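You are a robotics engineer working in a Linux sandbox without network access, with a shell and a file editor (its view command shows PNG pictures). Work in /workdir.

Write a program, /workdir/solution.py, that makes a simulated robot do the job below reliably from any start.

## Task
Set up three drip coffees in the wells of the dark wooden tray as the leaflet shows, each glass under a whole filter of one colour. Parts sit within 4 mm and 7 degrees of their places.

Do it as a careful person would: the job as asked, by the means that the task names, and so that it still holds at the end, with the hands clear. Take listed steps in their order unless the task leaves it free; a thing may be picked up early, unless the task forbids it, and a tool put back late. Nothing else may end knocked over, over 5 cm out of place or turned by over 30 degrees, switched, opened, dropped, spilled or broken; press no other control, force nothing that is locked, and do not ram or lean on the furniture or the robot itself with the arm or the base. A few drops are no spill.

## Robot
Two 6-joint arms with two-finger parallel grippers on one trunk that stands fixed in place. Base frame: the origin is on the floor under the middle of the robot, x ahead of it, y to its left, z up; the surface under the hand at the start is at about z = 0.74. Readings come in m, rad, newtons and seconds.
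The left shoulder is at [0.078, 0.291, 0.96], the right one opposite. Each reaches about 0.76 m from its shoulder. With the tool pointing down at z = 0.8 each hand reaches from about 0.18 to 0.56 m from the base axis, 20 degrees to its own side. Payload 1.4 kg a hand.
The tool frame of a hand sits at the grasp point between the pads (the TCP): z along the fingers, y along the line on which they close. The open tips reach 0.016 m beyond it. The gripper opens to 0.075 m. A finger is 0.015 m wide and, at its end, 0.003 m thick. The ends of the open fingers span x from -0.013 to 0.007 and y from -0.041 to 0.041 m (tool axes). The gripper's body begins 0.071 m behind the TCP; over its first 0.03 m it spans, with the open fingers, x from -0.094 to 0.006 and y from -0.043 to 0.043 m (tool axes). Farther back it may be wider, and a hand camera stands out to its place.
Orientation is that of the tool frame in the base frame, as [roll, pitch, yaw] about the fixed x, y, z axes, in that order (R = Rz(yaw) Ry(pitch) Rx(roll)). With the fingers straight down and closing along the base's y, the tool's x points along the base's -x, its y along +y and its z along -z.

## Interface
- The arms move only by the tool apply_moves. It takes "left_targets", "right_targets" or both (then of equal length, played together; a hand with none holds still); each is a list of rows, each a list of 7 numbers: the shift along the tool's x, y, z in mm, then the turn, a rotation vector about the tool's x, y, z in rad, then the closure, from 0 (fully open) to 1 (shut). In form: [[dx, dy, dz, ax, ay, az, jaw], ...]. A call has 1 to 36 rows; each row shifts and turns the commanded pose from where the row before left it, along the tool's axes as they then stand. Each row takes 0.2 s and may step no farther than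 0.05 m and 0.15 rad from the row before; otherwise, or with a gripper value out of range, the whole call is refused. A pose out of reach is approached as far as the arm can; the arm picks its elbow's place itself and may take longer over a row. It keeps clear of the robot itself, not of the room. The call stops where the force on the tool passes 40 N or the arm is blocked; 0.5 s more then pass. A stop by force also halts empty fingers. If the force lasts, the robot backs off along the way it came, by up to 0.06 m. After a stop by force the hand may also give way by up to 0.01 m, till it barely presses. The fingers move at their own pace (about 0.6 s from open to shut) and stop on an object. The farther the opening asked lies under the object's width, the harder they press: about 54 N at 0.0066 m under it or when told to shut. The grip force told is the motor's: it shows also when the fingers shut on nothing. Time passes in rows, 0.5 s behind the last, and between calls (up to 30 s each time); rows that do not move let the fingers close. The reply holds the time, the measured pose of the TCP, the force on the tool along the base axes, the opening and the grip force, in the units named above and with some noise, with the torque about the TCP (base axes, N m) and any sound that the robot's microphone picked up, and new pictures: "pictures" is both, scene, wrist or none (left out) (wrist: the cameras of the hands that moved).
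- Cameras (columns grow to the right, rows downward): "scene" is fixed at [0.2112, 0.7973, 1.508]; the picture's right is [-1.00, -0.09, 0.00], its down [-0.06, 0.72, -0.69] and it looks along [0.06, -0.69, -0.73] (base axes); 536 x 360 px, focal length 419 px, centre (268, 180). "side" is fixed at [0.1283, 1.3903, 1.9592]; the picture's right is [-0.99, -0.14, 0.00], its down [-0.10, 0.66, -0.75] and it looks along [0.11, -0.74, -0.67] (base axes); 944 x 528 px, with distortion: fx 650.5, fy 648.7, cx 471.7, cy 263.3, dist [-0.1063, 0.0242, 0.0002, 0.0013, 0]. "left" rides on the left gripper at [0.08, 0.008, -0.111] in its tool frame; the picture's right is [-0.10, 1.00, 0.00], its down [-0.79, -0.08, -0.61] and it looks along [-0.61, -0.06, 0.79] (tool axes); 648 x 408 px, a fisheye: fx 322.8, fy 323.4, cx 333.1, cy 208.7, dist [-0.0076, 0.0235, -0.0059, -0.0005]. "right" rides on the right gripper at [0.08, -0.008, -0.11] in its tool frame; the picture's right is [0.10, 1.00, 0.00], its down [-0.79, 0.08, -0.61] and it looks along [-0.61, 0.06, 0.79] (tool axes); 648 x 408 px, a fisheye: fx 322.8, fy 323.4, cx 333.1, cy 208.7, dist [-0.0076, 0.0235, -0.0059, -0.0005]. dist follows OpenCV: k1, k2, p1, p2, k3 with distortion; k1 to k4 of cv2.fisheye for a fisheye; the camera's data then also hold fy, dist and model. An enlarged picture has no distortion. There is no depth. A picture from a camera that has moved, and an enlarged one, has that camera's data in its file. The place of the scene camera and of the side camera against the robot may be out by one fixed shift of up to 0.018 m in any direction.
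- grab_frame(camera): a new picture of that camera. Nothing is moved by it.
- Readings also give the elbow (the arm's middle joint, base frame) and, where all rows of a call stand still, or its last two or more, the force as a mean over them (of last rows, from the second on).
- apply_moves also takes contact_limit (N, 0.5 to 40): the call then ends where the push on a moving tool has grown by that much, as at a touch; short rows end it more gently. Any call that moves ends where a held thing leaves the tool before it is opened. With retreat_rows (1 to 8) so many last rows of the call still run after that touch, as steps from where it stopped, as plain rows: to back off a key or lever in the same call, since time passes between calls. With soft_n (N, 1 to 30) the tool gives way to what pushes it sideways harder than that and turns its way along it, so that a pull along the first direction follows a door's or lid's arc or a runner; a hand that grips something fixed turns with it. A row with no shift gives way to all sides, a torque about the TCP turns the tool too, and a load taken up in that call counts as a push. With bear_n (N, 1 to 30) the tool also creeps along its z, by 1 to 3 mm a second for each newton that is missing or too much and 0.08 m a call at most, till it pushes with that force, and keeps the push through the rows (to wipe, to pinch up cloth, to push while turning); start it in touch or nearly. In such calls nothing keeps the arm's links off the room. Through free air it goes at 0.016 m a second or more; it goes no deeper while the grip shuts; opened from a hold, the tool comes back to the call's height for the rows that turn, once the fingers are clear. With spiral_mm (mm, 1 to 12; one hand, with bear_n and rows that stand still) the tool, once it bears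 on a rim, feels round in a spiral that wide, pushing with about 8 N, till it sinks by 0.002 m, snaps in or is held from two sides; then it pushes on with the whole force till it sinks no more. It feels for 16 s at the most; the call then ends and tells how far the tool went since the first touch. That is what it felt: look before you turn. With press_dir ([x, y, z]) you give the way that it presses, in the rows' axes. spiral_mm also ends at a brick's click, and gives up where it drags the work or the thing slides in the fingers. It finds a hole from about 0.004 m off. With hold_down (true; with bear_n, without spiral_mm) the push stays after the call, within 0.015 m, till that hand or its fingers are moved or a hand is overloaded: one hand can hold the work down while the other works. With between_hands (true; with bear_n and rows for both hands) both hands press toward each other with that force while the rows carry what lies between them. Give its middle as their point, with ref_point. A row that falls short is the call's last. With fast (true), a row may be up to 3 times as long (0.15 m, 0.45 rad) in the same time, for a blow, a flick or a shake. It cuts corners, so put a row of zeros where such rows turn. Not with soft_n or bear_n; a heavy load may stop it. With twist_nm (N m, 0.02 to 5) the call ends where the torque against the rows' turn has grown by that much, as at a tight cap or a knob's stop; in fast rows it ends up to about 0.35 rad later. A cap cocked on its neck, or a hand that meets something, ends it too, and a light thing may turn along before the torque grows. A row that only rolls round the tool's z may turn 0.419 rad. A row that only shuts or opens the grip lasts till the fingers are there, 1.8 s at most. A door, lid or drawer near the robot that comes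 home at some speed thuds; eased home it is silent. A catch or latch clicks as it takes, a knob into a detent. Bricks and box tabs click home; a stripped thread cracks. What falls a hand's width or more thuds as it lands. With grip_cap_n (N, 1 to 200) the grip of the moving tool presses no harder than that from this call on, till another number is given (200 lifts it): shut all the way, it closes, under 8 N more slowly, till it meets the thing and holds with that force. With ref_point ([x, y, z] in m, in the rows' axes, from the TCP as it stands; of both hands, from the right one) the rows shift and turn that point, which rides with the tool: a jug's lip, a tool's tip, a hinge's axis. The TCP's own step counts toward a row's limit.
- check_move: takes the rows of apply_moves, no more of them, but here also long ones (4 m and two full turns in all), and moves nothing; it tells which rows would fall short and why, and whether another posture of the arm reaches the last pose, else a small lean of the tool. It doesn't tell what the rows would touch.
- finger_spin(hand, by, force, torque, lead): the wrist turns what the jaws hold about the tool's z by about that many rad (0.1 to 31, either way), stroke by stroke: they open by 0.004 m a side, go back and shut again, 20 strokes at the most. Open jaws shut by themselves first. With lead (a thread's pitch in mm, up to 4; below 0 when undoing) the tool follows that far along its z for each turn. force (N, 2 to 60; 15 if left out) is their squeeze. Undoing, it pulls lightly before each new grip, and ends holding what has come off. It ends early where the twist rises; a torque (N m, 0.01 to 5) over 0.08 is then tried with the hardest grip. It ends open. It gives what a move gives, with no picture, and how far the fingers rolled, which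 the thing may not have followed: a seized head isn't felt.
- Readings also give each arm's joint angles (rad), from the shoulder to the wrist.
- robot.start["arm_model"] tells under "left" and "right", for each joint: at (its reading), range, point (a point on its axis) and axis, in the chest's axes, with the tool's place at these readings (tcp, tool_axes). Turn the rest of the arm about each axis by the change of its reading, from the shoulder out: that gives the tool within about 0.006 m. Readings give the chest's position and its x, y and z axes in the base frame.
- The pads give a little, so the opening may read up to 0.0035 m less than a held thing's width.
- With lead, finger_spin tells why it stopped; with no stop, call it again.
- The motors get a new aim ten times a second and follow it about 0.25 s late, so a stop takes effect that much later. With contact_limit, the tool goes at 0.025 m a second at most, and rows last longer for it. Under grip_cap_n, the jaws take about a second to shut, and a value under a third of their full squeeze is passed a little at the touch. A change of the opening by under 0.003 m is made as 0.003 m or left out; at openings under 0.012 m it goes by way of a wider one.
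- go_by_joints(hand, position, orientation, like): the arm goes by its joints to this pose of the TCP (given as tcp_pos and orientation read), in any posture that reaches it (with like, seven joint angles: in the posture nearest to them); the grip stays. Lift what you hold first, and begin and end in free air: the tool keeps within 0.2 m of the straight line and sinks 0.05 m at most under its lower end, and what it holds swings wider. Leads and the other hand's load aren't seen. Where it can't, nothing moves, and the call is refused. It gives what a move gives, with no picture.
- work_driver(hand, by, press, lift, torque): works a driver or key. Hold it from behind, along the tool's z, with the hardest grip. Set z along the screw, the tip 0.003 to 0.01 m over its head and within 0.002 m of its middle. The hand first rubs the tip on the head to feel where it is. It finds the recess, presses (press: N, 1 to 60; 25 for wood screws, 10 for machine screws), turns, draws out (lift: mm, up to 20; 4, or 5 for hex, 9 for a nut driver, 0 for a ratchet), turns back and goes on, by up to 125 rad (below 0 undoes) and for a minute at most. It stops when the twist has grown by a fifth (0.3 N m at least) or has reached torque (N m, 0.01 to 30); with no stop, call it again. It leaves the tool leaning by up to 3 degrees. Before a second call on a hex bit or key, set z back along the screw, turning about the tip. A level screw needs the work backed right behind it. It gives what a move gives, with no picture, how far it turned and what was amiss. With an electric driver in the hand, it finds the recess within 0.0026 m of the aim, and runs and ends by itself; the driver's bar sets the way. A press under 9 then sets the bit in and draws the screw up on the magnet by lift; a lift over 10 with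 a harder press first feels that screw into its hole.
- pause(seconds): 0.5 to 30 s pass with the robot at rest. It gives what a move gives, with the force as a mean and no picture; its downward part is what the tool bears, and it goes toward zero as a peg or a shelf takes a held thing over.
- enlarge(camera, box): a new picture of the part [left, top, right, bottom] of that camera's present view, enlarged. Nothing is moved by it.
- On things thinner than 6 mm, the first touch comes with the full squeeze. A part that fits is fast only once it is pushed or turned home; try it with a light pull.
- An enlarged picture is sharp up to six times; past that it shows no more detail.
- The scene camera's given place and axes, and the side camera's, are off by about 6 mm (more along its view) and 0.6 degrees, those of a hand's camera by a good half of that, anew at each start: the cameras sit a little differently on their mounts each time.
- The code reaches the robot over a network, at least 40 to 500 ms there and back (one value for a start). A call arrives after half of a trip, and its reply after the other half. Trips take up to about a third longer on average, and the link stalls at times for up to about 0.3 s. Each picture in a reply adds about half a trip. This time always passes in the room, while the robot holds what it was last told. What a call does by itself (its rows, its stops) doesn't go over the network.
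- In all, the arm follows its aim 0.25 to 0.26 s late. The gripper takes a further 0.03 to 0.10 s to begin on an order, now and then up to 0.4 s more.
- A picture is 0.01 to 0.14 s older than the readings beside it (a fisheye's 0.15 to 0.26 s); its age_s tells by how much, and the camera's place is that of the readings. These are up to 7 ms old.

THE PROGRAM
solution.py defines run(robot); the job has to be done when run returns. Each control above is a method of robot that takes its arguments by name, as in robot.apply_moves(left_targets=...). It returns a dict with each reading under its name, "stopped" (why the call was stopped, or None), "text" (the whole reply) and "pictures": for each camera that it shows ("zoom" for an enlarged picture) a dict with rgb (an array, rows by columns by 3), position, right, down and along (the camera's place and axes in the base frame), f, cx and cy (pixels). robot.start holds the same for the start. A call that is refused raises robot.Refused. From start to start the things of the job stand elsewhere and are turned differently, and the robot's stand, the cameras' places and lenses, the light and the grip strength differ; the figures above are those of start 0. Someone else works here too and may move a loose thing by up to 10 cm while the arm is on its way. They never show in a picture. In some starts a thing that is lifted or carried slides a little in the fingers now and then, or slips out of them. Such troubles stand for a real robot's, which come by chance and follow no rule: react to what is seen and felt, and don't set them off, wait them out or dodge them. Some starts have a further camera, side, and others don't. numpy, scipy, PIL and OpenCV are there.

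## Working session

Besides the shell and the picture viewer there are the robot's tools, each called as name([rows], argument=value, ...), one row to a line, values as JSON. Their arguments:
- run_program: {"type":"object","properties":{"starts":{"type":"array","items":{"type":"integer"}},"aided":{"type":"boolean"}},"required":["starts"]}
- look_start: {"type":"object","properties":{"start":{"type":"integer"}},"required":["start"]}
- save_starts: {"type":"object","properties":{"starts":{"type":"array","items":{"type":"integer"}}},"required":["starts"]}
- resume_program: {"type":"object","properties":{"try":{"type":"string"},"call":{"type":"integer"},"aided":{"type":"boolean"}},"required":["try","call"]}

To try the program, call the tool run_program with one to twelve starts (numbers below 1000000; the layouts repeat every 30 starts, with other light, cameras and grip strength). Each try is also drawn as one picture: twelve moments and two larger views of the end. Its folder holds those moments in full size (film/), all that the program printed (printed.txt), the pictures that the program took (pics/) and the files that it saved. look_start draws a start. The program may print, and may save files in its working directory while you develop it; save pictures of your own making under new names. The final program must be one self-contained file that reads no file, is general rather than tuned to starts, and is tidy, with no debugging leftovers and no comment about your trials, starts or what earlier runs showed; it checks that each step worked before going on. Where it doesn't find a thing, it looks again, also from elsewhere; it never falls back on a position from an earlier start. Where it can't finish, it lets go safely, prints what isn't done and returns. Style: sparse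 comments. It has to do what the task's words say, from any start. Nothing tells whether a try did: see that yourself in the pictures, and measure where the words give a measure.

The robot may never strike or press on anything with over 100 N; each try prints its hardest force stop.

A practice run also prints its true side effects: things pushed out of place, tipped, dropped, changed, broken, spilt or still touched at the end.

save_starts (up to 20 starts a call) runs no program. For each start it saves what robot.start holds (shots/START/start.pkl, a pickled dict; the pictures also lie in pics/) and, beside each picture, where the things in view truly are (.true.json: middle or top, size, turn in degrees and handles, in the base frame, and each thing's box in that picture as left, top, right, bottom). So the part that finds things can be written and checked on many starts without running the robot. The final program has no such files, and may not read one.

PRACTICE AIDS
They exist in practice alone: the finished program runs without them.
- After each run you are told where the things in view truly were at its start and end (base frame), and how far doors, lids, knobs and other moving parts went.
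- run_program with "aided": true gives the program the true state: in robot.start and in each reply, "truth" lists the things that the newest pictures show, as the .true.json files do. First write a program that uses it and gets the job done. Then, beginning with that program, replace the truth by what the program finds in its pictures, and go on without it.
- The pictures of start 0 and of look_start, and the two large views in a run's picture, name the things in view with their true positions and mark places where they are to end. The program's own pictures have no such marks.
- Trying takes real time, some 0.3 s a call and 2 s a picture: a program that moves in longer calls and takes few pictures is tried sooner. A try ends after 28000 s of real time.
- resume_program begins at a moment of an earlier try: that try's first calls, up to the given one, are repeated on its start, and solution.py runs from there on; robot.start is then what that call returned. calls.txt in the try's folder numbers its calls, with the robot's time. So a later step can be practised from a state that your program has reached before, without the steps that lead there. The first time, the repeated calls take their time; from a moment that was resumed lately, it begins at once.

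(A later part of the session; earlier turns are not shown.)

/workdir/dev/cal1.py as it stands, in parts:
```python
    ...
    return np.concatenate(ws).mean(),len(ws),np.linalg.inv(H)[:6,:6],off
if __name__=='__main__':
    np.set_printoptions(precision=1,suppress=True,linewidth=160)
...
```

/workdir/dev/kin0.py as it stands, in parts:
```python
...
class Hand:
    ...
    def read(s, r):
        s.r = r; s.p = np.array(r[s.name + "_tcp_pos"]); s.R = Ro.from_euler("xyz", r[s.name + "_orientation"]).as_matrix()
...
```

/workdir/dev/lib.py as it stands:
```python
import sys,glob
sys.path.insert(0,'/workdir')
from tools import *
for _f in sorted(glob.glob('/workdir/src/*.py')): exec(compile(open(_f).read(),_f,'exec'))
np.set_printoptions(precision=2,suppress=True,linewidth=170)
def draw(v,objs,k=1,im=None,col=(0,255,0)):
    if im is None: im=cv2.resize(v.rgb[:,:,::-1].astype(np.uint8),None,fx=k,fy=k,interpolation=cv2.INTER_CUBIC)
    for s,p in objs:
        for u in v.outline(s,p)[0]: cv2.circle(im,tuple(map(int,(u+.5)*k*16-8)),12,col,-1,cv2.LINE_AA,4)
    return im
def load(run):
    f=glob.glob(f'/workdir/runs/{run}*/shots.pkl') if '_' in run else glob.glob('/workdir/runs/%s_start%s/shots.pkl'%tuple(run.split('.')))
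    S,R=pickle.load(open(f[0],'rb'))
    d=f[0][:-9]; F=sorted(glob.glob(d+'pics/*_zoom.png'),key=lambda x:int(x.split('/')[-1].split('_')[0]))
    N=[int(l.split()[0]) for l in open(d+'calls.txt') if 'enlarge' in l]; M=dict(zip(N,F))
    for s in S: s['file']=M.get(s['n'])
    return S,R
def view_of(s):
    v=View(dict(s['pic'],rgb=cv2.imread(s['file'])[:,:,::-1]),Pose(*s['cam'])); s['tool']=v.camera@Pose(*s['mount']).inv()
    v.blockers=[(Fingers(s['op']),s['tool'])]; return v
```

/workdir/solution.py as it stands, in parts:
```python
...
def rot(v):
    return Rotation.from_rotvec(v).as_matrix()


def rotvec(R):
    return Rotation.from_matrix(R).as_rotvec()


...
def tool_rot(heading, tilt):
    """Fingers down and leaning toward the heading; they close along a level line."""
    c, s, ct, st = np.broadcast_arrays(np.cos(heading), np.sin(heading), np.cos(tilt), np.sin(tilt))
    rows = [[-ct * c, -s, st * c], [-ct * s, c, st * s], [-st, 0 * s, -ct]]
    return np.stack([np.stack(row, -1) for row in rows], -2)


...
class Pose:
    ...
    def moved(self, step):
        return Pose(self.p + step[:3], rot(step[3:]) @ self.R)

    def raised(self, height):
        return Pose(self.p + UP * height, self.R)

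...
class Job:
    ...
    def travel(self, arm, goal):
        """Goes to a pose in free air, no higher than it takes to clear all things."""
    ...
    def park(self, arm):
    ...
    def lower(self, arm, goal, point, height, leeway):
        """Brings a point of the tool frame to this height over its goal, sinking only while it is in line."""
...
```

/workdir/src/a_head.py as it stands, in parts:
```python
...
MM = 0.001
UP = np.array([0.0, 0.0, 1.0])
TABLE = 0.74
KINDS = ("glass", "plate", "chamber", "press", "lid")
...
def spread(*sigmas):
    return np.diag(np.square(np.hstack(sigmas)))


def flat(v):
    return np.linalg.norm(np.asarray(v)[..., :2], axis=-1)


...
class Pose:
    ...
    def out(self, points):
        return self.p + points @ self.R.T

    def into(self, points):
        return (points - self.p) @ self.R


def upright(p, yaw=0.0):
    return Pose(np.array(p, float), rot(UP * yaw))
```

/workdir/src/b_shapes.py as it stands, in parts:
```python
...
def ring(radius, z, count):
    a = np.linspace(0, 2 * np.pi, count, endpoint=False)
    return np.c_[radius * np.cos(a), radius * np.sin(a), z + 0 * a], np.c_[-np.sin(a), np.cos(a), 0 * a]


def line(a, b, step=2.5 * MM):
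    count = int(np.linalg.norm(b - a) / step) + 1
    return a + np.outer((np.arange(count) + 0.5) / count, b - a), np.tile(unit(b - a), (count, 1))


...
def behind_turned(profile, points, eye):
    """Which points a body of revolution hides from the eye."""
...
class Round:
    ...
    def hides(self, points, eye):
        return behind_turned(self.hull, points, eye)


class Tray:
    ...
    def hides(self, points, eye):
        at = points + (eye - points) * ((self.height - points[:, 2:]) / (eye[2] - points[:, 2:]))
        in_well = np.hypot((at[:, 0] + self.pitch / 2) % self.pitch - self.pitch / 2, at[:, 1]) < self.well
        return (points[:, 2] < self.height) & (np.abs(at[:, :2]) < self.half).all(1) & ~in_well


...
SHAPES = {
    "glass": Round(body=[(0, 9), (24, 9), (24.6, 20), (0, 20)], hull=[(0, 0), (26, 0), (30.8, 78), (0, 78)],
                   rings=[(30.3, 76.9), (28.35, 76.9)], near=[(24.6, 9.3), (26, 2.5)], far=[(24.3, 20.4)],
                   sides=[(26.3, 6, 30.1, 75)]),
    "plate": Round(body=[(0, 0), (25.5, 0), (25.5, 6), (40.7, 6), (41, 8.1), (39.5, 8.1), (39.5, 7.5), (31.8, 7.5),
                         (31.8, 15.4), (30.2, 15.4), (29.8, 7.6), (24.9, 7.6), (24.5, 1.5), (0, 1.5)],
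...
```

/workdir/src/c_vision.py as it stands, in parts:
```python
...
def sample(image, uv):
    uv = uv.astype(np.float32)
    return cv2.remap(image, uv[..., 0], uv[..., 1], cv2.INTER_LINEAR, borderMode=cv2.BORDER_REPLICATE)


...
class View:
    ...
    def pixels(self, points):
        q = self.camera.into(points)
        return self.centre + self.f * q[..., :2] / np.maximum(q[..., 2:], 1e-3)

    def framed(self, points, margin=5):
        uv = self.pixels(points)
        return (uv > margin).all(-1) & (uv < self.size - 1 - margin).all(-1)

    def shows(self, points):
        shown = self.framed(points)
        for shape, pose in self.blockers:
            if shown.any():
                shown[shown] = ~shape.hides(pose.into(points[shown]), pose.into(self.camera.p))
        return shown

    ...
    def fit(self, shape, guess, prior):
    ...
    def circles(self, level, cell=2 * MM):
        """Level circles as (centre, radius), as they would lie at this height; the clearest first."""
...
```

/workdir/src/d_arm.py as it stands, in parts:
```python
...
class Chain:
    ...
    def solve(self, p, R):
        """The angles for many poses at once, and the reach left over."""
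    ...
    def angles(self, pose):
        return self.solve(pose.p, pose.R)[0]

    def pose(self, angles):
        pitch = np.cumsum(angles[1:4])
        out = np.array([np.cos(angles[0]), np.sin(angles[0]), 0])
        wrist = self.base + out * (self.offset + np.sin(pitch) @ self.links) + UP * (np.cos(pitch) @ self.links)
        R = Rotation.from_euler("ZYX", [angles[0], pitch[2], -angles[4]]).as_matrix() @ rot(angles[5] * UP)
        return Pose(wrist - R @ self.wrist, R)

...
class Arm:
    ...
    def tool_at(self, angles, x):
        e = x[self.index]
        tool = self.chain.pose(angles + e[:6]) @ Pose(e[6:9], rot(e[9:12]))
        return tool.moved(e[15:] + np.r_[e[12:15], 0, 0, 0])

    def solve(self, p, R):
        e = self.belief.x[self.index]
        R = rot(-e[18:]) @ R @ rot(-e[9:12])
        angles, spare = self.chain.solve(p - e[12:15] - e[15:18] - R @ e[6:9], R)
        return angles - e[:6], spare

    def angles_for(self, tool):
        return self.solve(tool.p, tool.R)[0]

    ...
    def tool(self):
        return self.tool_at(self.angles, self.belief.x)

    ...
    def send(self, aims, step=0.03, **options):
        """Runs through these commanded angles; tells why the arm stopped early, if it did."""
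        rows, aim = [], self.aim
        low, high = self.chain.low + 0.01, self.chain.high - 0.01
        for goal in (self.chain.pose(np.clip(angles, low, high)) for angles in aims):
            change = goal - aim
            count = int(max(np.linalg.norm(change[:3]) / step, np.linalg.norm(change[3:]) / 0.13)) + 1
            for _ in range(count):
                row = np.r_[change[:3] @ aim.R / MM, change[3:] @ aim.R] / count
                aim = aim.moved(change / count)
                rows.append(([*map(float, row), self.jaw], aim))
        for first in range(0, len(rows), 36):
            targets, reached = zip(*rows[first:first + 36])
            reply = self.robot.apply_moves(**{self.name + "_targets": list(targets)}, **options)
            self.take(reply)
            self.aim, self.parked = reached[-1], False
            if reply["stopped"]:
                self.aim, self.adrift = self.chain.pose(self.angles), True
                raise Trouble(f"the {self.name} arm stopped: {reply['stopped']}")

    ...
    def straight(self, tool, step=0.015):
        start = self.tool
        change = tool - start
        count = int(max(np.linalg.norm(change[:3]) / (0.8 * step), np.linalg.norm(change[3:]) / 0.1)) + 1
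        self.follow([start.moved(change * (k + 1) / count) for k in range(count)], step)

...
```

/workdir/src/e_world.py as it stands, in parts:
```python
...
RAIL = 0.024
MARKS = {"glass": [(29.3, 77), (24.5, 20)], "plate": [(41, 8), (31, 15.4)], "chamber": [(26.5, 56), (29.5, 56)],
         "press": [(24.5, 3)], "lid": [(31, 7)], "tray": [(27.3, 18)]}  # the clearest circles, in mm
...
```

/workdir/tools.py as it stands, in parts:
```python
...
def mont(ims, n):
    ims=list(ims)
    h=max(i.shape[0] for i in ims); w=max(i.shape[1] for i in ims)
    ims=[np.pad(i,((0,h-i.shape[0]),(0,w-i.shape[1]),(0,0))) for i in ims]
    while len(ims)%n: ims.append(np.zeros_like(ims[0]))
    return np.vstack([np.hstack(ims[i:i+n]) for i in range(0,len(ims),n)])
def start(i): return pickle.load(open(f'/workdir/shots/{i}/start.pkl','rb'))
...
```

View /workdir/v/show.png

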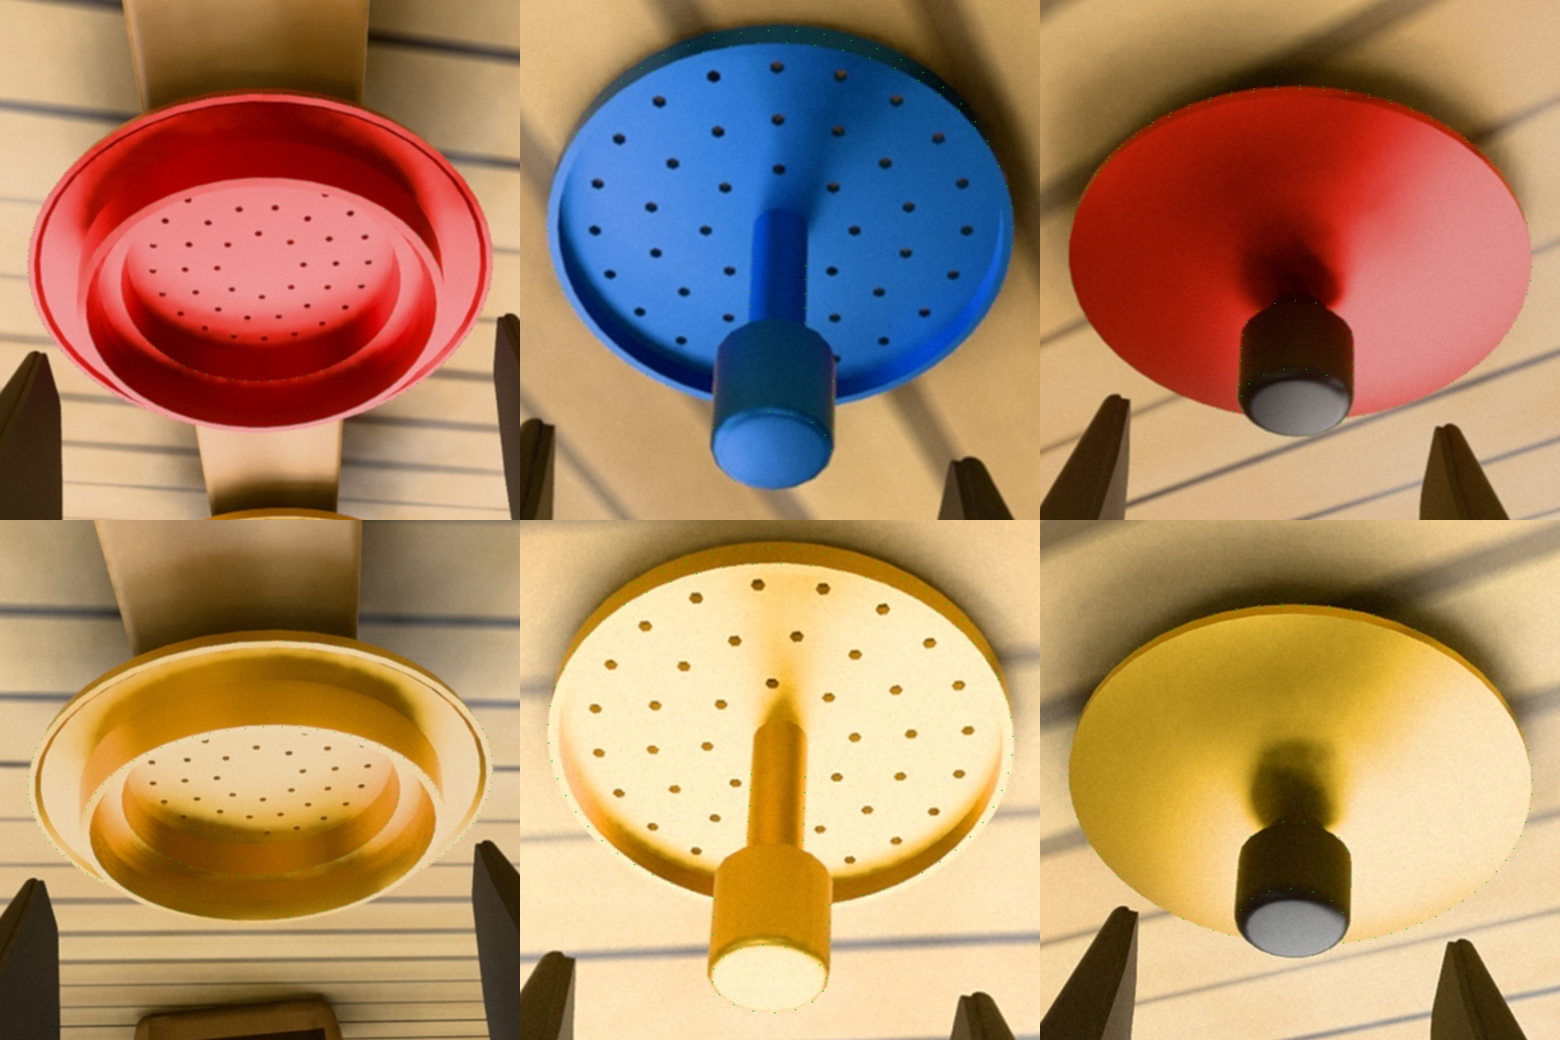

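```bash
cd /workdir; cat > dev/feat.py <<'E'
from lib import *
from multiprocessing import Pool
GRID=np.array([(x,y,TABLE) for x in np.arange(.25,.65,.013) for y in np.arange(-.55,.55,.013)])
def samp(v,P):
    P=P[v.shows(P)]; return sample(v.rgb,v.pixels(P)[None])[0] if len(P)>5 else np.zeros((0,3))
def feats(v,k,P):
    c=samp(v,GRID); wood=np.median(c[c.sum(1)>=np.median(c.sum(1))],0) if len(c)>10 else np.full(3,np.nan)
    sh=SHAPES[k]; eye=P.into(v.camera.p)
    def reg(*rz,own=True):
        L=np.vstack([ring(r*MM,z*MM,32)[0] for r,z in rz])
        if own: L=L[~behind_turned(sh.body,L,eye)]
        return samp(v,P.out(L))
    body={'glass':[(8,20.5),(16,20.5)],'plate':[(36,8.3),(27,8),(15,2)],'chamber':[(27.9,15),(27.9,30),(27.9,45),(28,56.3)],'press':[(12,2),(19,2)],'lid':[(17,10),(25,8.8)]}[k]
    core={'glass':[(29.3,77)],'plate':[(10,2)],'chamber':[(8,56),(16,56)],'press':[(3,33),(6,27)],'lid':[(3,28),(7.5,22)]}[k]
    L=np.vstack([ring(sh.radius+d,0,32)[0] for d in(.012,.024)]); L=L[~sh.hides(L,eye)]
    return dict(wood=wood,body=reg(*body),core=reg(*core),around=samp(v,P.out(L)))
def one(st):
    S,R=load('013.%d'%st); out=[]
    for i,s in enumerate(S):
        if i<14: continue
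        v=view_of(s); T=[t for t in s['truth'] if t['foot_top_z'][0]<.77]
        def true(k,p):
            c=[t for t in T if t['name'].split()[-1]==k and flat(np.array(t['centre'])-p)<.025+.06*np.linalg.norm(p-v.camera.p)]
            return c and c[0]['name'].split()[0]
        if s['search'] and i<60:
            eye=v.camera.p; seen=[]
            for centre,radius in v.circles(TABLE+.02):
                for k,marks in MARKS.items():
                    for r,z in np.array(marks)*MM if k!='tray' else ():
                        p=eye+(centre-eye)*r/radius-UP*z
                        if -.03<p[2]-TABLE<.03+RAIL*(k=='plate') and not any(kk==k and np.linalg.norm(pp-p)<.01 for kk,pp in seen):
                            sight=(p-eye)*.03; f=v.fit(SHAPES[k],upright(p),block_diag(np.outer(sight,sight)+spread([.0015]*3),spread([.025]*3)))
                            if f and f.share>.6 and f.quality>.5:
                                seen.append((k,f.pose.p)); out.append(dict(st=st,i=i,k=k,q=f.quality,share=f.share,true=true(k,f.pose.p),close=False,pose=(f.pose.p,f.pose.R),**feats(v,k,f.pose)))
        elif not s['search'] and not s['load']:
            for k,c,p,R_,ok,slot in s['parts']:
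                if k!='tray' and slot is None and p[2]<.77 and v.framed(p,60) and np.linalg.norm(p-v.camera.p)<.25:
                    f=v.fit(SHAPES[k],Pose(p,R_),spread([.002]*3,[.02]*3))
                    if f and f.share>.6: out.append(dict(st=st,i=i,k=k,q=f.quality,share=f.share,true=true(k,f.pose.p),close=True,pose=(f.pose.p,f.pose.R),**feats(v,k,f.pose)))
    return out
if __name__=='__main__':
    pickle.dump(sum(Pool(2).map(one,(31,36,39,40,41,44,45,47,48,50,51,52)),[]),open('dev/feat.pkl','wb'))
E
export OMP_NUM_THREADS=1; time python3 dev/feat.py; cat > dev/feat2.py <<'E'
from lib import *
D=pickle.load(open('dev/feat.pkl','rb')); ims=[]
col={'red':(0,0,255),'gold':(0,170,220),'blue':(255,0,0),'coffee':(0,160,0)}
def sc(pts,xl,yl,t):
    im=np.full((300,310,3),255,np.uint8); X=lambda x:int((x-xl[0])/(xl[1]-xl[0])*300+5); Y=lambda y:int(295-(y-yl[0])/(yl[1]-yl[0])*280)
    for g in np.linspace(*xl,6): cv2.line(im,(X(g),0),(X(g),300),(225,)*3); cv2.putText(im,'%.2g'%g,(X(g)-8,297),0,.33,(0,0,0))
    for g in np.linspace(*yl,6): cv2.line(im,(0,Y(g)),(310,Y(g)),(225,)*3); cv2.putText(im,'%.2g'%g,(0,Y(g)),0,.33,(0,0,0))
    for x,y,d in sorted(pts,key=lambda p:bool(p[2]['true'])):
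        if np.isfinite(x+y): cv2.circle(im,(X(np.clip(x,*xl)),Y(np.clip(y,*yl))),2,col.get(d['true'] or 0,(90,90,90)),1 if d['close'] else -1)
    cv2.putText(im,t,(30,12),0,.42,(0,0,0)); return im
def chroma(c,w): c=(c+12)/(w+12); return np.log(c[...,1]/c[...,0]),np.log(c[...,2]/c[...,0])
for d in D:
    m=lambda a:np.median(a,0) if len(a) else np.full(3,np.nan)
    d['g'],d['b']=chroma(m(d['body']),d['wood']); d['dark']=m(d['core']).sum()/d['wood'].sum(); d['lum']=m(d['body']).sum()/d['wood'].sum()
    g,b=chroma(d['around'],d['wood']); d['ar']=np.mean((np.abs(g)<.15)&(np.abs(b)<.22)&(d['around'].sum(1)>.5*d['wood'].sum())) if len(g) else np.nan
if __name__=='__main__':
    for f,xl,yl,t in ((lambda d:(d['g'],d['b']),(-1.5,1),(-1.5,1),'g vs b'),(lambda d:(d['q'],d['ar']),(.5,1),(0,1),'q vs around'),(lambda d:(d['dark'],d['lum']),(0,1.25),(0,1.25),'core vs body lum')):
        for k in KINDS: ims.append(sc([(*f(d),d) for d in D if d['k']==k],*((xl,yl) if k!='glass' or t[0]!='g' else ((-.25,.25),(-.25,.5))),k+' '+t))
    cv2.imwrite('v/show.png',mont(ims,5)); print(len(D),sum(bool(d['true']) for d in D))
E
python3 dev/feat2.py
```

```text
3518 1527
real	3m12.830s
user	6m3.549s
sys	0m2.348s
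```

View /workdir/v/show.png

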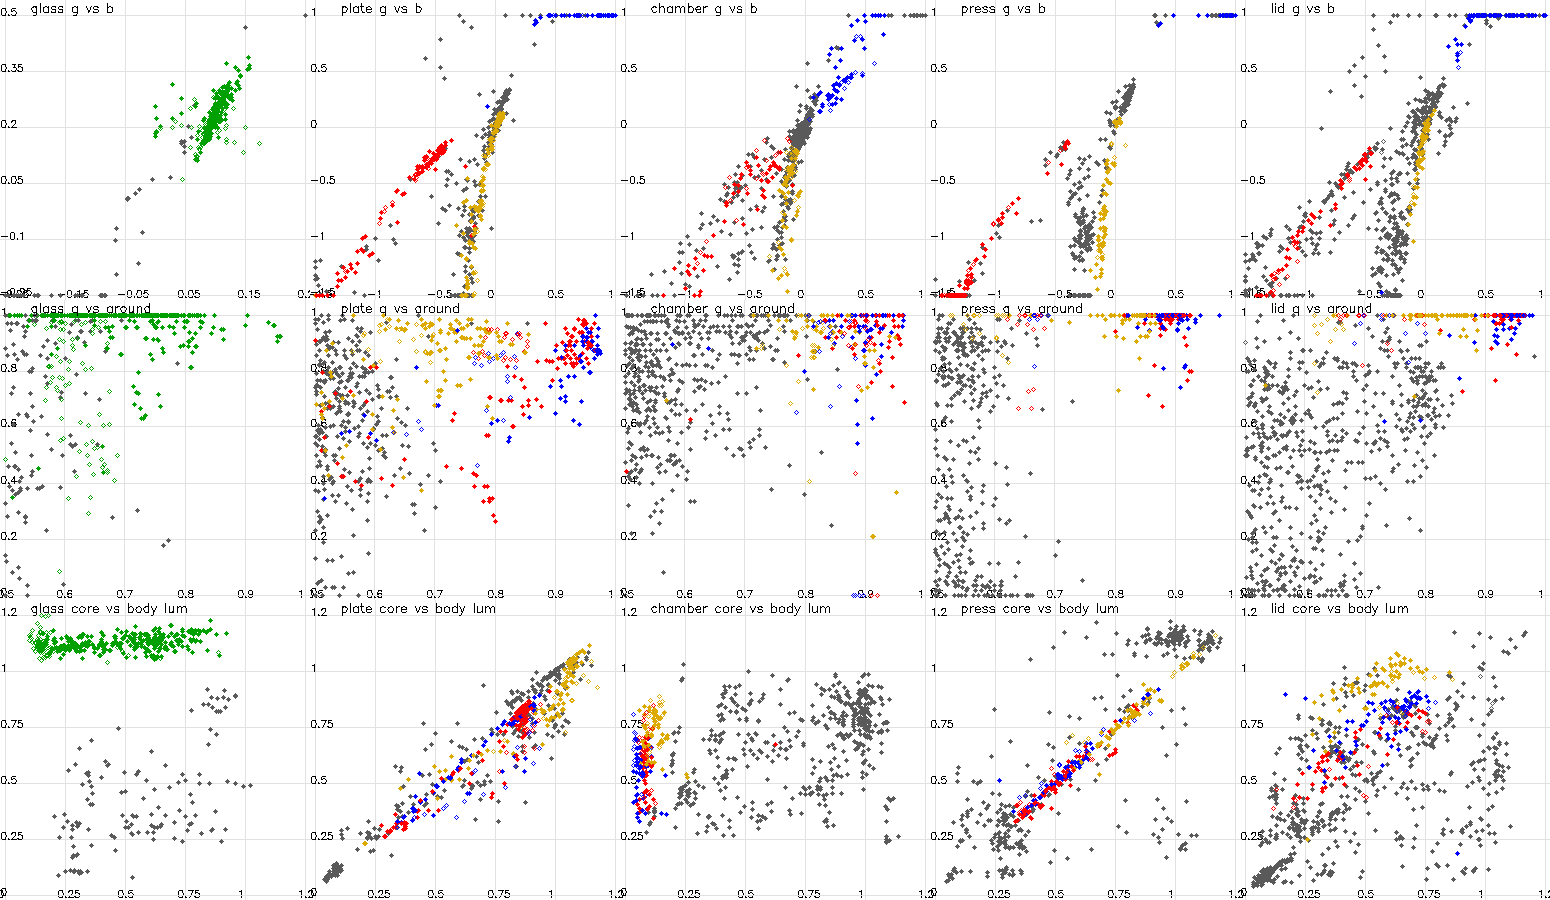

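```bash
cd /workdir; python3 - <<'E'
p='src/d_arm.py'; s=open(p).read()
s=s.replace('''            for _ in range(count):
                row = np.r_[change[:3] @ aim.R / MM, change[3:] @ aim.R] / count
                aim = aim.moved(change / count)
                rows.append(([*map(float, row), self.jaw], aim))
''','''            for left in range(count, 0, -1):
                shift, turn = (goal - aim).reshape(2, 3) @ aim.R / left
                shift, turn = np.round(shift / MM, 1), np.round(turn, 3)  # as finely as the robot takes them
                aim = aim @ Pose(shift * MM, rot(turn))
                rows.append(([*map(float, np.r_[shift, turn]), self.jaw], aim))
''')
open(p,'w').write(s)
E
cat > dev/x_desc.py <<'E'

import pickle
def jac(arm,point):
    t0=arm.tool; x=arm.belief.x; c=[]
    for j in range(6):
        t=arm.tool_at(arm.angles+1e-5*np.eye(6)[j],x); c.append(np.r_[t.out(point)-t0.out(point),rotvec(t.R@t0.R.T)]/1e-5)
    return np.array(c).T
def nudgeA(arm,tool,point):
    error, lag = arm.angles_for(tool) - arm.angles, arm.chain.angles(arm.aim) - arm.angles
    turning = (np.abs(error) > 0.003) & (lag * np.sign(error) < 0.2 * arm.FRICTION)
    lag = np.where(turning, 0.2 * arm.FRICTION * np.sign(error), lag)
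    arm.send([arm.angles + np.clip(lag, -.06, .06) + 0.85 * error], 0.005)
def nudgeI(arm,tool,point):
    d=tool.out(point)-arm.tool.out(point); r=rotvec(tool.R@arm.tool.R.T); r=r*(np.linalg.norm(r)>.008)
    aim=arm.aim; R=rot(.5*r)@aim.R
    arm.send([arm.chain.angles(Pose(aim.out(point)+.85*d-R@point,R))],.005)
def mk(jump,stiff,ang):
    def f(arm,tool,point):
        J=jac(arm,point); e=np.r_[tool.out(point)-arm.tool.out(point),rotvec(tool.R@arm.tool.R.T)]
        W=1/np.array([.0005,.0005,.001,ang,ang,ang]); lag=arm.chain.angles(arm.aim)-arm.angles
        damp=np.full(6,1/.03)
        for k in range(2):
            A=J*W[:,None]; dq=np.linalg.solve(A.T@A+np.diag(damp**2),A.T@(W*e))
            back=dq*arm.way<0
            damp=np.where(back,np.array([.3,1,.3,.3,.3,.3])*stiff,damp)
        rev=(dq*arm.way<0)&(np.abs(dq)>.0015)
        lag=lag+rev*np.sign(dq)*jump*F2; arm.way=np.where(rev,np.sign(dq),arm.way)
        arm.send([arm.angles+np.clip(lag,-.06,.06)+.85*dq],.005)
    return f
F2=2*np.radians([.25,.9,.25,.4,.4,.4])
V={'A':nudgeA,'I':nudgeI,'B':mk(.6,300,.008),'C':mk(.6,0.1,.003),'D':mk(.3,300,.008)}
def run(robot):
    J=Job(robot); out=[]; rng=np.random.default_rng(int(abs(robot.start['left_tcp_pos'][0])*1e4))
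    for a in J.arms: J.park(a)
    point=np.array([.012,0,.05])
    for a in J.arms:
      for spare,tilt in ((.012,.6),(.03,.4),(.06,.4),(.12,.3),(.2,.3)):
        h=-a.side*rng.uniform(.1,.7); R=tool_rot(h,tilt); o=rot(UP*h)[:,0]; p=np.r_[a.chain.base[:2],.92]+o*.4
        for i in range(20): p=p+o*(a.solve(p,R)[1]-spare)
        for name in rng.permutation(list(V)):
            goal=Pose(p,R); J.travel(a,goal.raised(.04).moved(np.r_[rng.normal(size=2)*.003,0,0,0,0]))
            q=a.angles; a.straight(goal.raised(.022)); a.way=np.where(a.angles>q,1,-1); tr=[]
            def nudge(t): V[name](a,t,point); tr.append((a.tool.out(point)-goal.out(point),a.tool.out(point)-t.out(point),np.linalg.norm(rotvec(a.tool.R@R.T)),a.chain.angles(a.aim)-a.angles,a.angles))
            a.nudge=nudge; depth=.006
            ok=J.lower(a,goal,point,0.,lambda height:0.0007 + 0.15 * max(height - depth - 0.002, 0) + 0.0007 * (height < depth - 0.002))
            out.append((name,spare,ok,tr))
    pickle.dump(out,open('desc.pkl','wb'))
E
cat src/*.py dev/x_desc.py > solution.py
cat > dev/desc.py <<'E'
from lib import *
D=sum([pickle.load(open(f,'rb')) for f in glob.glob(f'runs/{sys.argv[1]}*/desc.pkl')],[])
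for sp in sorted({d[1] for d in D}):
  for n in sorted({d[0] for d in D}):
    d=[x for x in D if x[:2]==(n,sp)]; T=[np.array([t[0] for t in x[3]])*1e3 for x in d]; E=np.array([t[1] for x in d for t in x[3]])*1e3
    entry=[flat(t[t[:,2]<6][0]) if (t[:,2]<6).any() else 9 for t in T]
    print('%3.0f'%(sp*1e3),n,'ok %d/%d'%(sum(x[2] for x in d),len(d)),'calls %4.1f'%np.mean([len(t) for t in T]),'entry xy mean %.1f max %.1f'%(np.mean(entry),max(entry)),'xy rms %.1f'%np.sqrt((E[:,:2]**2).sum(1).mean()),'z rms %.1f'%np.sqrt((E[:,2]**2).mean()),'zmin %.1f'%min(t[:,2].min() for t in T),'turn %.1f'%np.degrees(max(t[2] for x in d for t in x[3][-3:])))
  print()
E
```

```text
(no output)
```

run_program(starts=[45,50,52], aided=true)

```text
start 45: the program ran to its end; ended at 661 s after 598 calls; force stops 0; side effects: none; picture: runs/017_start45/film.png
truly, at the start (base frame, m): coffee tray middle [0.449, -0.055, 0.749], turned -91.0 degrees; coffee glass middle [0.39, 0.2, 0.779], turned 91.0 degrees; red filter plate middle [0.424, 0.331, 0.772], turned -95.0 degrees; red filter chamber middle [0.717, -0.28, 0.768], turned 6.0 degrees; red filter press middle [0.294, -0.222, 0.756], turned -161.0 degrees; red filter lid middle [0.378, -0.291, 0.754], turned 99.0 degrees; coffee glass middle [0.394, 0.473, 0.779], turned 106.0 degrees; gold filter plate middle [0.544, 0.322, 0.772], turned -95.0 degrees; gold filter chamber middle [0.581, -0.177, 0.768], turned -121.0 degrees; gold filter press middle [0.29, -0.048, 0.756], turned -104.0 degrees; gold filter lid middle [0.438, -0.479, 0.754], turned 171.0 degrees; coffee glass middle [0.584, 0.105, 0.779], turned -121.0 degrees; blue filter plate middle [0.305, 0.341, 0.772], turned -95.0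 degrees; blue filter chamber middle [0.577, 0.002, 0.768], turned -48.0 degrees; blue filter press middle [0.299, 0.166, 0.756], turned 144.0 degrees; blue filter lid middle [0.606, -0.301, 0.754], turned 108.0 degrees
truly, at the end (base frame, m): coffee tray middle [0.449, -0.055, 0.749], turned -91.0 degrees; coffee glass middle [0.39, 0.2, 0.779], turned 91.0 degrees; red filter plate middle [0.424, 0.331, 0.772], turned -95.0 degrees; red filter chamber middle [0.717, -0.28, 0.768], turned 6.0 degrees; red filter press middle [0.294, -0.222, 0.756], turned -161.0 degrees; red filter lid middle [0.378, -0.291, 0.754], turned 99.0 degrees; coffee glass middle [0.394, 0.473, 0.779], turned 106.0 degrees; gold filter plate middle [0.544, 0.322, 0.772], turned -95.0 degrees; gold filter chamber middle [0.581, -0.177, 0.768], turned -121.0 degrees; gold filter press middle [0.29, -0.048, 0.756], turned -104.0 degrees; gold filter lid middle [0.438, -0.479, 0.754], turned 171.0 degrees; coffee glass middle [0.584, 0.105, 0.779], turned -121.0 degrees; blue filter plate middle [0.305, 0.341, 0.772], turned -95.0 degrees; blue filter chamber middle [0.577, 0.002, 0.768], turned -48.0 degrees; blue filter press middle [0.299, 0.166, 0.756], turned 144.0 degrees; blue filter lid middle [0.606, -0.301, 0.754], turned 108.0 degrees

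start 50: the program ran to its end; ended at 675 s after 673 calls; force stops 0; side effects: none; picture: runs/017_start50/film.png
truly, at the start (base frame, m): coffee tray middle [0.489, 0.041, 0.749], turned -91.0 degrees; coffee glass middle [0.289, 0.287, 0.779], turned -33.0 degrees; red filter plate middle [0.532, 0.433, 0.772], turned -81.0 degrees; red filter chamber middle [0.505, -0.347, 0.768], turned 177.0 degrees; red filter press middle [0.375, 0.085, 0.756], turned 122.0 degrees; red filter lid middle [0.469, -0.215, 0.754], turned -17.0 degrees; coffee glass middle [0.354, 0.561, 0.779], turned -93.0 degrees; gold filter plate middle [0.651, 0.452, 0.772], turned -81.0 degrees; gold filter chamber middle [0.608, -0.122, 0.768], turned -32.0 degrees; gold filter press middle [0.338, -0.058, 0.756], turned 93.0 degrees; gold filter lid middle [0.395, -0.41, 0.754], turned 38.0 degrees; coffee glass middle [0.554, 0.292, 0.779], turned 98.0 degrees; blue filter plate middle [0.414, 0.415, 0.772], turned -81.0 degrees; blue filter chamber middle [0.721, -0.289, 0.768], turned 13.0 degrees; blue filter press middle [0.46, 0.287, 0.756], turned 51.0 degrees; blue filter lid middle [0.578, -0.242, 0.754], turned 102.0 degrees
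truly, at the end (base frame, m): coffee tray middle [0.489, 0.041, 0.749], turned -91.0 degrees; coffee glass middle [0.289, 0.287, 0.779], turned -33.0 degrees; red filter plate middle [0.532, 0.433, 0.772], turned -81.0 degrees; red filter chamber middle [0.505, -0.347, 0.768], turned 177.0 degrees; red filter press middle [0.375, 0.085, 0.756], turned 122.0 degrees; red filter lid middle [0.469, -0.215, 0.754], turned -17.0 degrees; coffee glass middle [0.354, 0.561, 0.779], turned -93.0 degrees; gold filter plate middle [0.651, 0.452, 0.772], turned -81.0 degrees; gold filter chamber middle [0.608, -0.122, 0.768], turned -32.0 degrees; gold filter press middle [0.338, -0.058, 0.756], turned 93.0 degrees; gold filter lid middle [0.395, -0.41, 0.754], turned 38.0 degrees; coffee glass middle [0.554, 0.292, 0.779], turned 98.0 degrees; blue filter plate middle [0.414, 0.415, 0.772], turned -81.0 degrees; blue filter chamber middle [0.721, -0.289, 0.768], turned 13.0 degrees; blue filter press middle [0.46, 0.287, 0.756], turned 51.0 degrees; blue filter lid middle [0.578, -0.242, 0.754], turned 102.0 degrees

start 52: the program ran to its end; ended at 572 s after 562 calls; force stops 0; side effects: none; picture: runs/017_start52/film.png
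truly, at the start (base frame, m): coffee tray middle [0.48, 0.05, 0.749], turned -90.0 degrees; coffee glass middle [0.605, 0.35, 0.779], turned -82.0 degrees; red filter plate middle [0.56, 0.453, 0.772], turned -94.0 degrees; red filter chamber middle [0.334, -0.384, 0.768], turned 7.0 degrees; red filter press middle [0.383, 0.031, 0.756], turned -177.0 degrees; red filter lid middle [0.343, -0.203, 0.754], turned 117.0 degrees; coffee glass middle [0.397, 0.33, 0.779], turned -165.0 degrees; gold filter plate middle [0.68, 0.445, 0.772], turned -94.0 degrees; gold filter chamber middle [0.453, -0.432, 0.768], turned -33.0 degrees; gold filter press middle [0.314, 0.146, 0.756], turned -114.0 degrees; gold filter lid middle [0.595, -0.083, 0.754], turned 106.0 degrees; coffee glass middle [0.619, 0.16, 0.779], turned -132.0 degrees; blue filter plate middle [0.441, 0.461, 0.772], turned -94.0 degrees; blue filter chamber middle [0.723, -0.203, 0.768], turned 117.0 degrees; blue filter press middle [0.313, -0.091, 0.756], turned 59.0 degrees; blue filter lid middle [0.574, -0.287, 0.754], turned 105.0 degrees
truly, at the end (base frame, m): coffee tray middle [0.48, 0.05, 0.749], turned -90.0 degrees; coffee glass middle [0.605, 0.35, 0.779], turned -82.0 degrees; red filter plate middle [0.56, 0.453, 0.772], turned -94.0 degrees; red filter chamber middle [0.334, -0.384, 0.768], turned 7.0 degrees; red filter press middle [0.383, 0.031, 0.756], turned -177.0 degrees; red filter lid middle [0.343, -0.203, 0.754], turned 117.0 degrees; coffee glass middle [0.397, 0.33, 0.779], turned -165.0 degrees; gold filter plate middle [0.68, 0.445, 0.772], turned -94.0 degrees; gold filter chamber middle [0.453, -0.432, 0.768], turned -33.0 degrees; gold filter press middle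 [0.314, 0.146, 0.756], turned -114.0 degrees; gold filter lid middle [0.595, -0.083, 0.754], turned 106.0 degrees; coffee glass middle [0.619, 0.16, 0.779], turned -132.0 degrees; blue filter plate middle [0.441, 0.461, 0.772], turned -94.0 degrees; blue filter chamber middle [0.723, -0.203, 0.768], turned 117.0 degrees; blue filter press middle [0.313, -0.091, 0.756], turned 59.0 degrees; blue filter lid middle [0.574, -0.287, 0.754], turned 105.0 degrees
```

```bash
cd /workdir; python3 dev/desc.py 017
```

```text
 12 A ok 6/6 calls  7.2 entry xy mean 2.6 max 5.8 xy rms 2.6 z rms 6.4 zmin -5.9 turn 1.5
 12 B ok 5/6 calls  9.0 entry xy mean 1.5 max 3.0 xy rms 2.4 z rms 5.9 zmin -3.3 turn 1.8
 12 C ok 6/6 calls 11.8 entry xy mean 0.8 max 1.8 xy rms 1.8 z rms 4.2 zmin -7.1 turn 1.0
 12 D ok 5/6 calls 14.0 entry xy mean 1.7 max 4.3 xy rms 2.1 z rms 6.2 zmin -9.6 turn 2.1
 12 I ok 6/6 calls  6.5 entry xy mean 2.6 max 4.7 xy rms 2.1 z rms 6.3 zmin -2.5 turn 1.3

 30 A ok 6/6 calls 10.0 entry xy mean 1.6 max 3.2 xy rms 1.6 z rms 2.7 zmin -5.4 turn 1.2
 30 B ok 6/6 calls  8.2 entry xy mean 0.9 max 2.3 xy rms 0.9 z rms 2.3 zmin -2.6 turn 0.8
 30 C ok 6/6 calls  9.3 entry xy mean 0.5 max 1.1 xy rms 1.1 z rms 1.4 zmin -2.6 turn 0.5
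 30 D ok 6/6 calls  8.7 entry xy mean 0.9 max 1.5 xy rms 0.9 z rms 1.8 zmin -1.0 turn 0.9
 30 I ok 6/6 calls 12.3 entry xy mean 0.7 max 1.1 xy rms 1.7 z rms 3.6 zmin -2.2 turn 0.8

 60 A ok 6/6 calls 11.5 entry xy mean 1.4 max 2.5 xy rms 1.4 z rms 1.6 zmin -1.8 turn 0.5
 60 B ok 6/6 calls 10.8 entry xy mean 1.1 max 2.0 xy rms 1.1 z rms 1.9 zmin -1.4 turn 0.7
 60 C ok 6/6 calls 10.7 entry xy mean 0.7 max 1.8 xy rms 1.2 z rms 1.9 zmin -6.1 turn 0.5
 60 D ok 6/6 calls 11.0 entry xy mean 0.8 max 1.7 xy rms 1.1 z rms 1.7 zmin -2.6 turn 0.9
 60 I ok 6/6 calls 13.7 entry xy mean 1.1 max 1.9 xy rms 1.3 z rms 2.5 zmin -3.8 turn 0.5

120 A ok 6/6 calls  9.5 entry xy mean 1.0 max 1.6 xy rms 1.0 z rms 1.4 zmin -0.7 turn 0.7
120 B ok 6/6 calls  9.7 entry xy mean 0.8 max 1.8 xy rms 1.0 z rms 1.6 zmin -1.3 turn 0.9
120 C ok 6/6 calls  9.5 entry xy mean 0.7 max 1.4 xy rms 0.9 z rms 1.5 zmin -2.2 turn 0.4
120 D ok 6/6 calls 11.2 entry xy mean 1.0 max 1.3 xy rms 1.2 z rms 1.5 zmin 0.2 turn 0.8
120 I ok 6/6 calls  9.7 entry xy mean 0.6 max 1.4 xy rms 1.2 z rms 1.7 zmin -1.6 turn 0.6

200 A ok 6/6 calls 10.2 entry xy mean 0.9 max 1.4 xy rms 1.2 z rms 1.2 zmin -1.9 turn 0.7
200 B ok 6/6 calls  8.7 entry xy mean 0.5 max 0.6 xy rms 0.8 z rms 1.1 zmin -1.9 turn 0.8
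200 C ok 6/6 calls 10.8 entry xy mean 0.9 max 1.3 xy rms 1.0 z rms 1.3 zmin -1.8 turn 0.3
200 D ok 6/6 calls  8.3 entry xy mean 0.4 max 0.7 xy rms 0.7 z rms 1.2 zmin -0.7 turn 0.6
200 I ok 6/6 calls 10.8 entry xy mean 0.8 max 1.8 xy rms 1.2 z rms 1.4 zmin 0.2 turn 0.8
```

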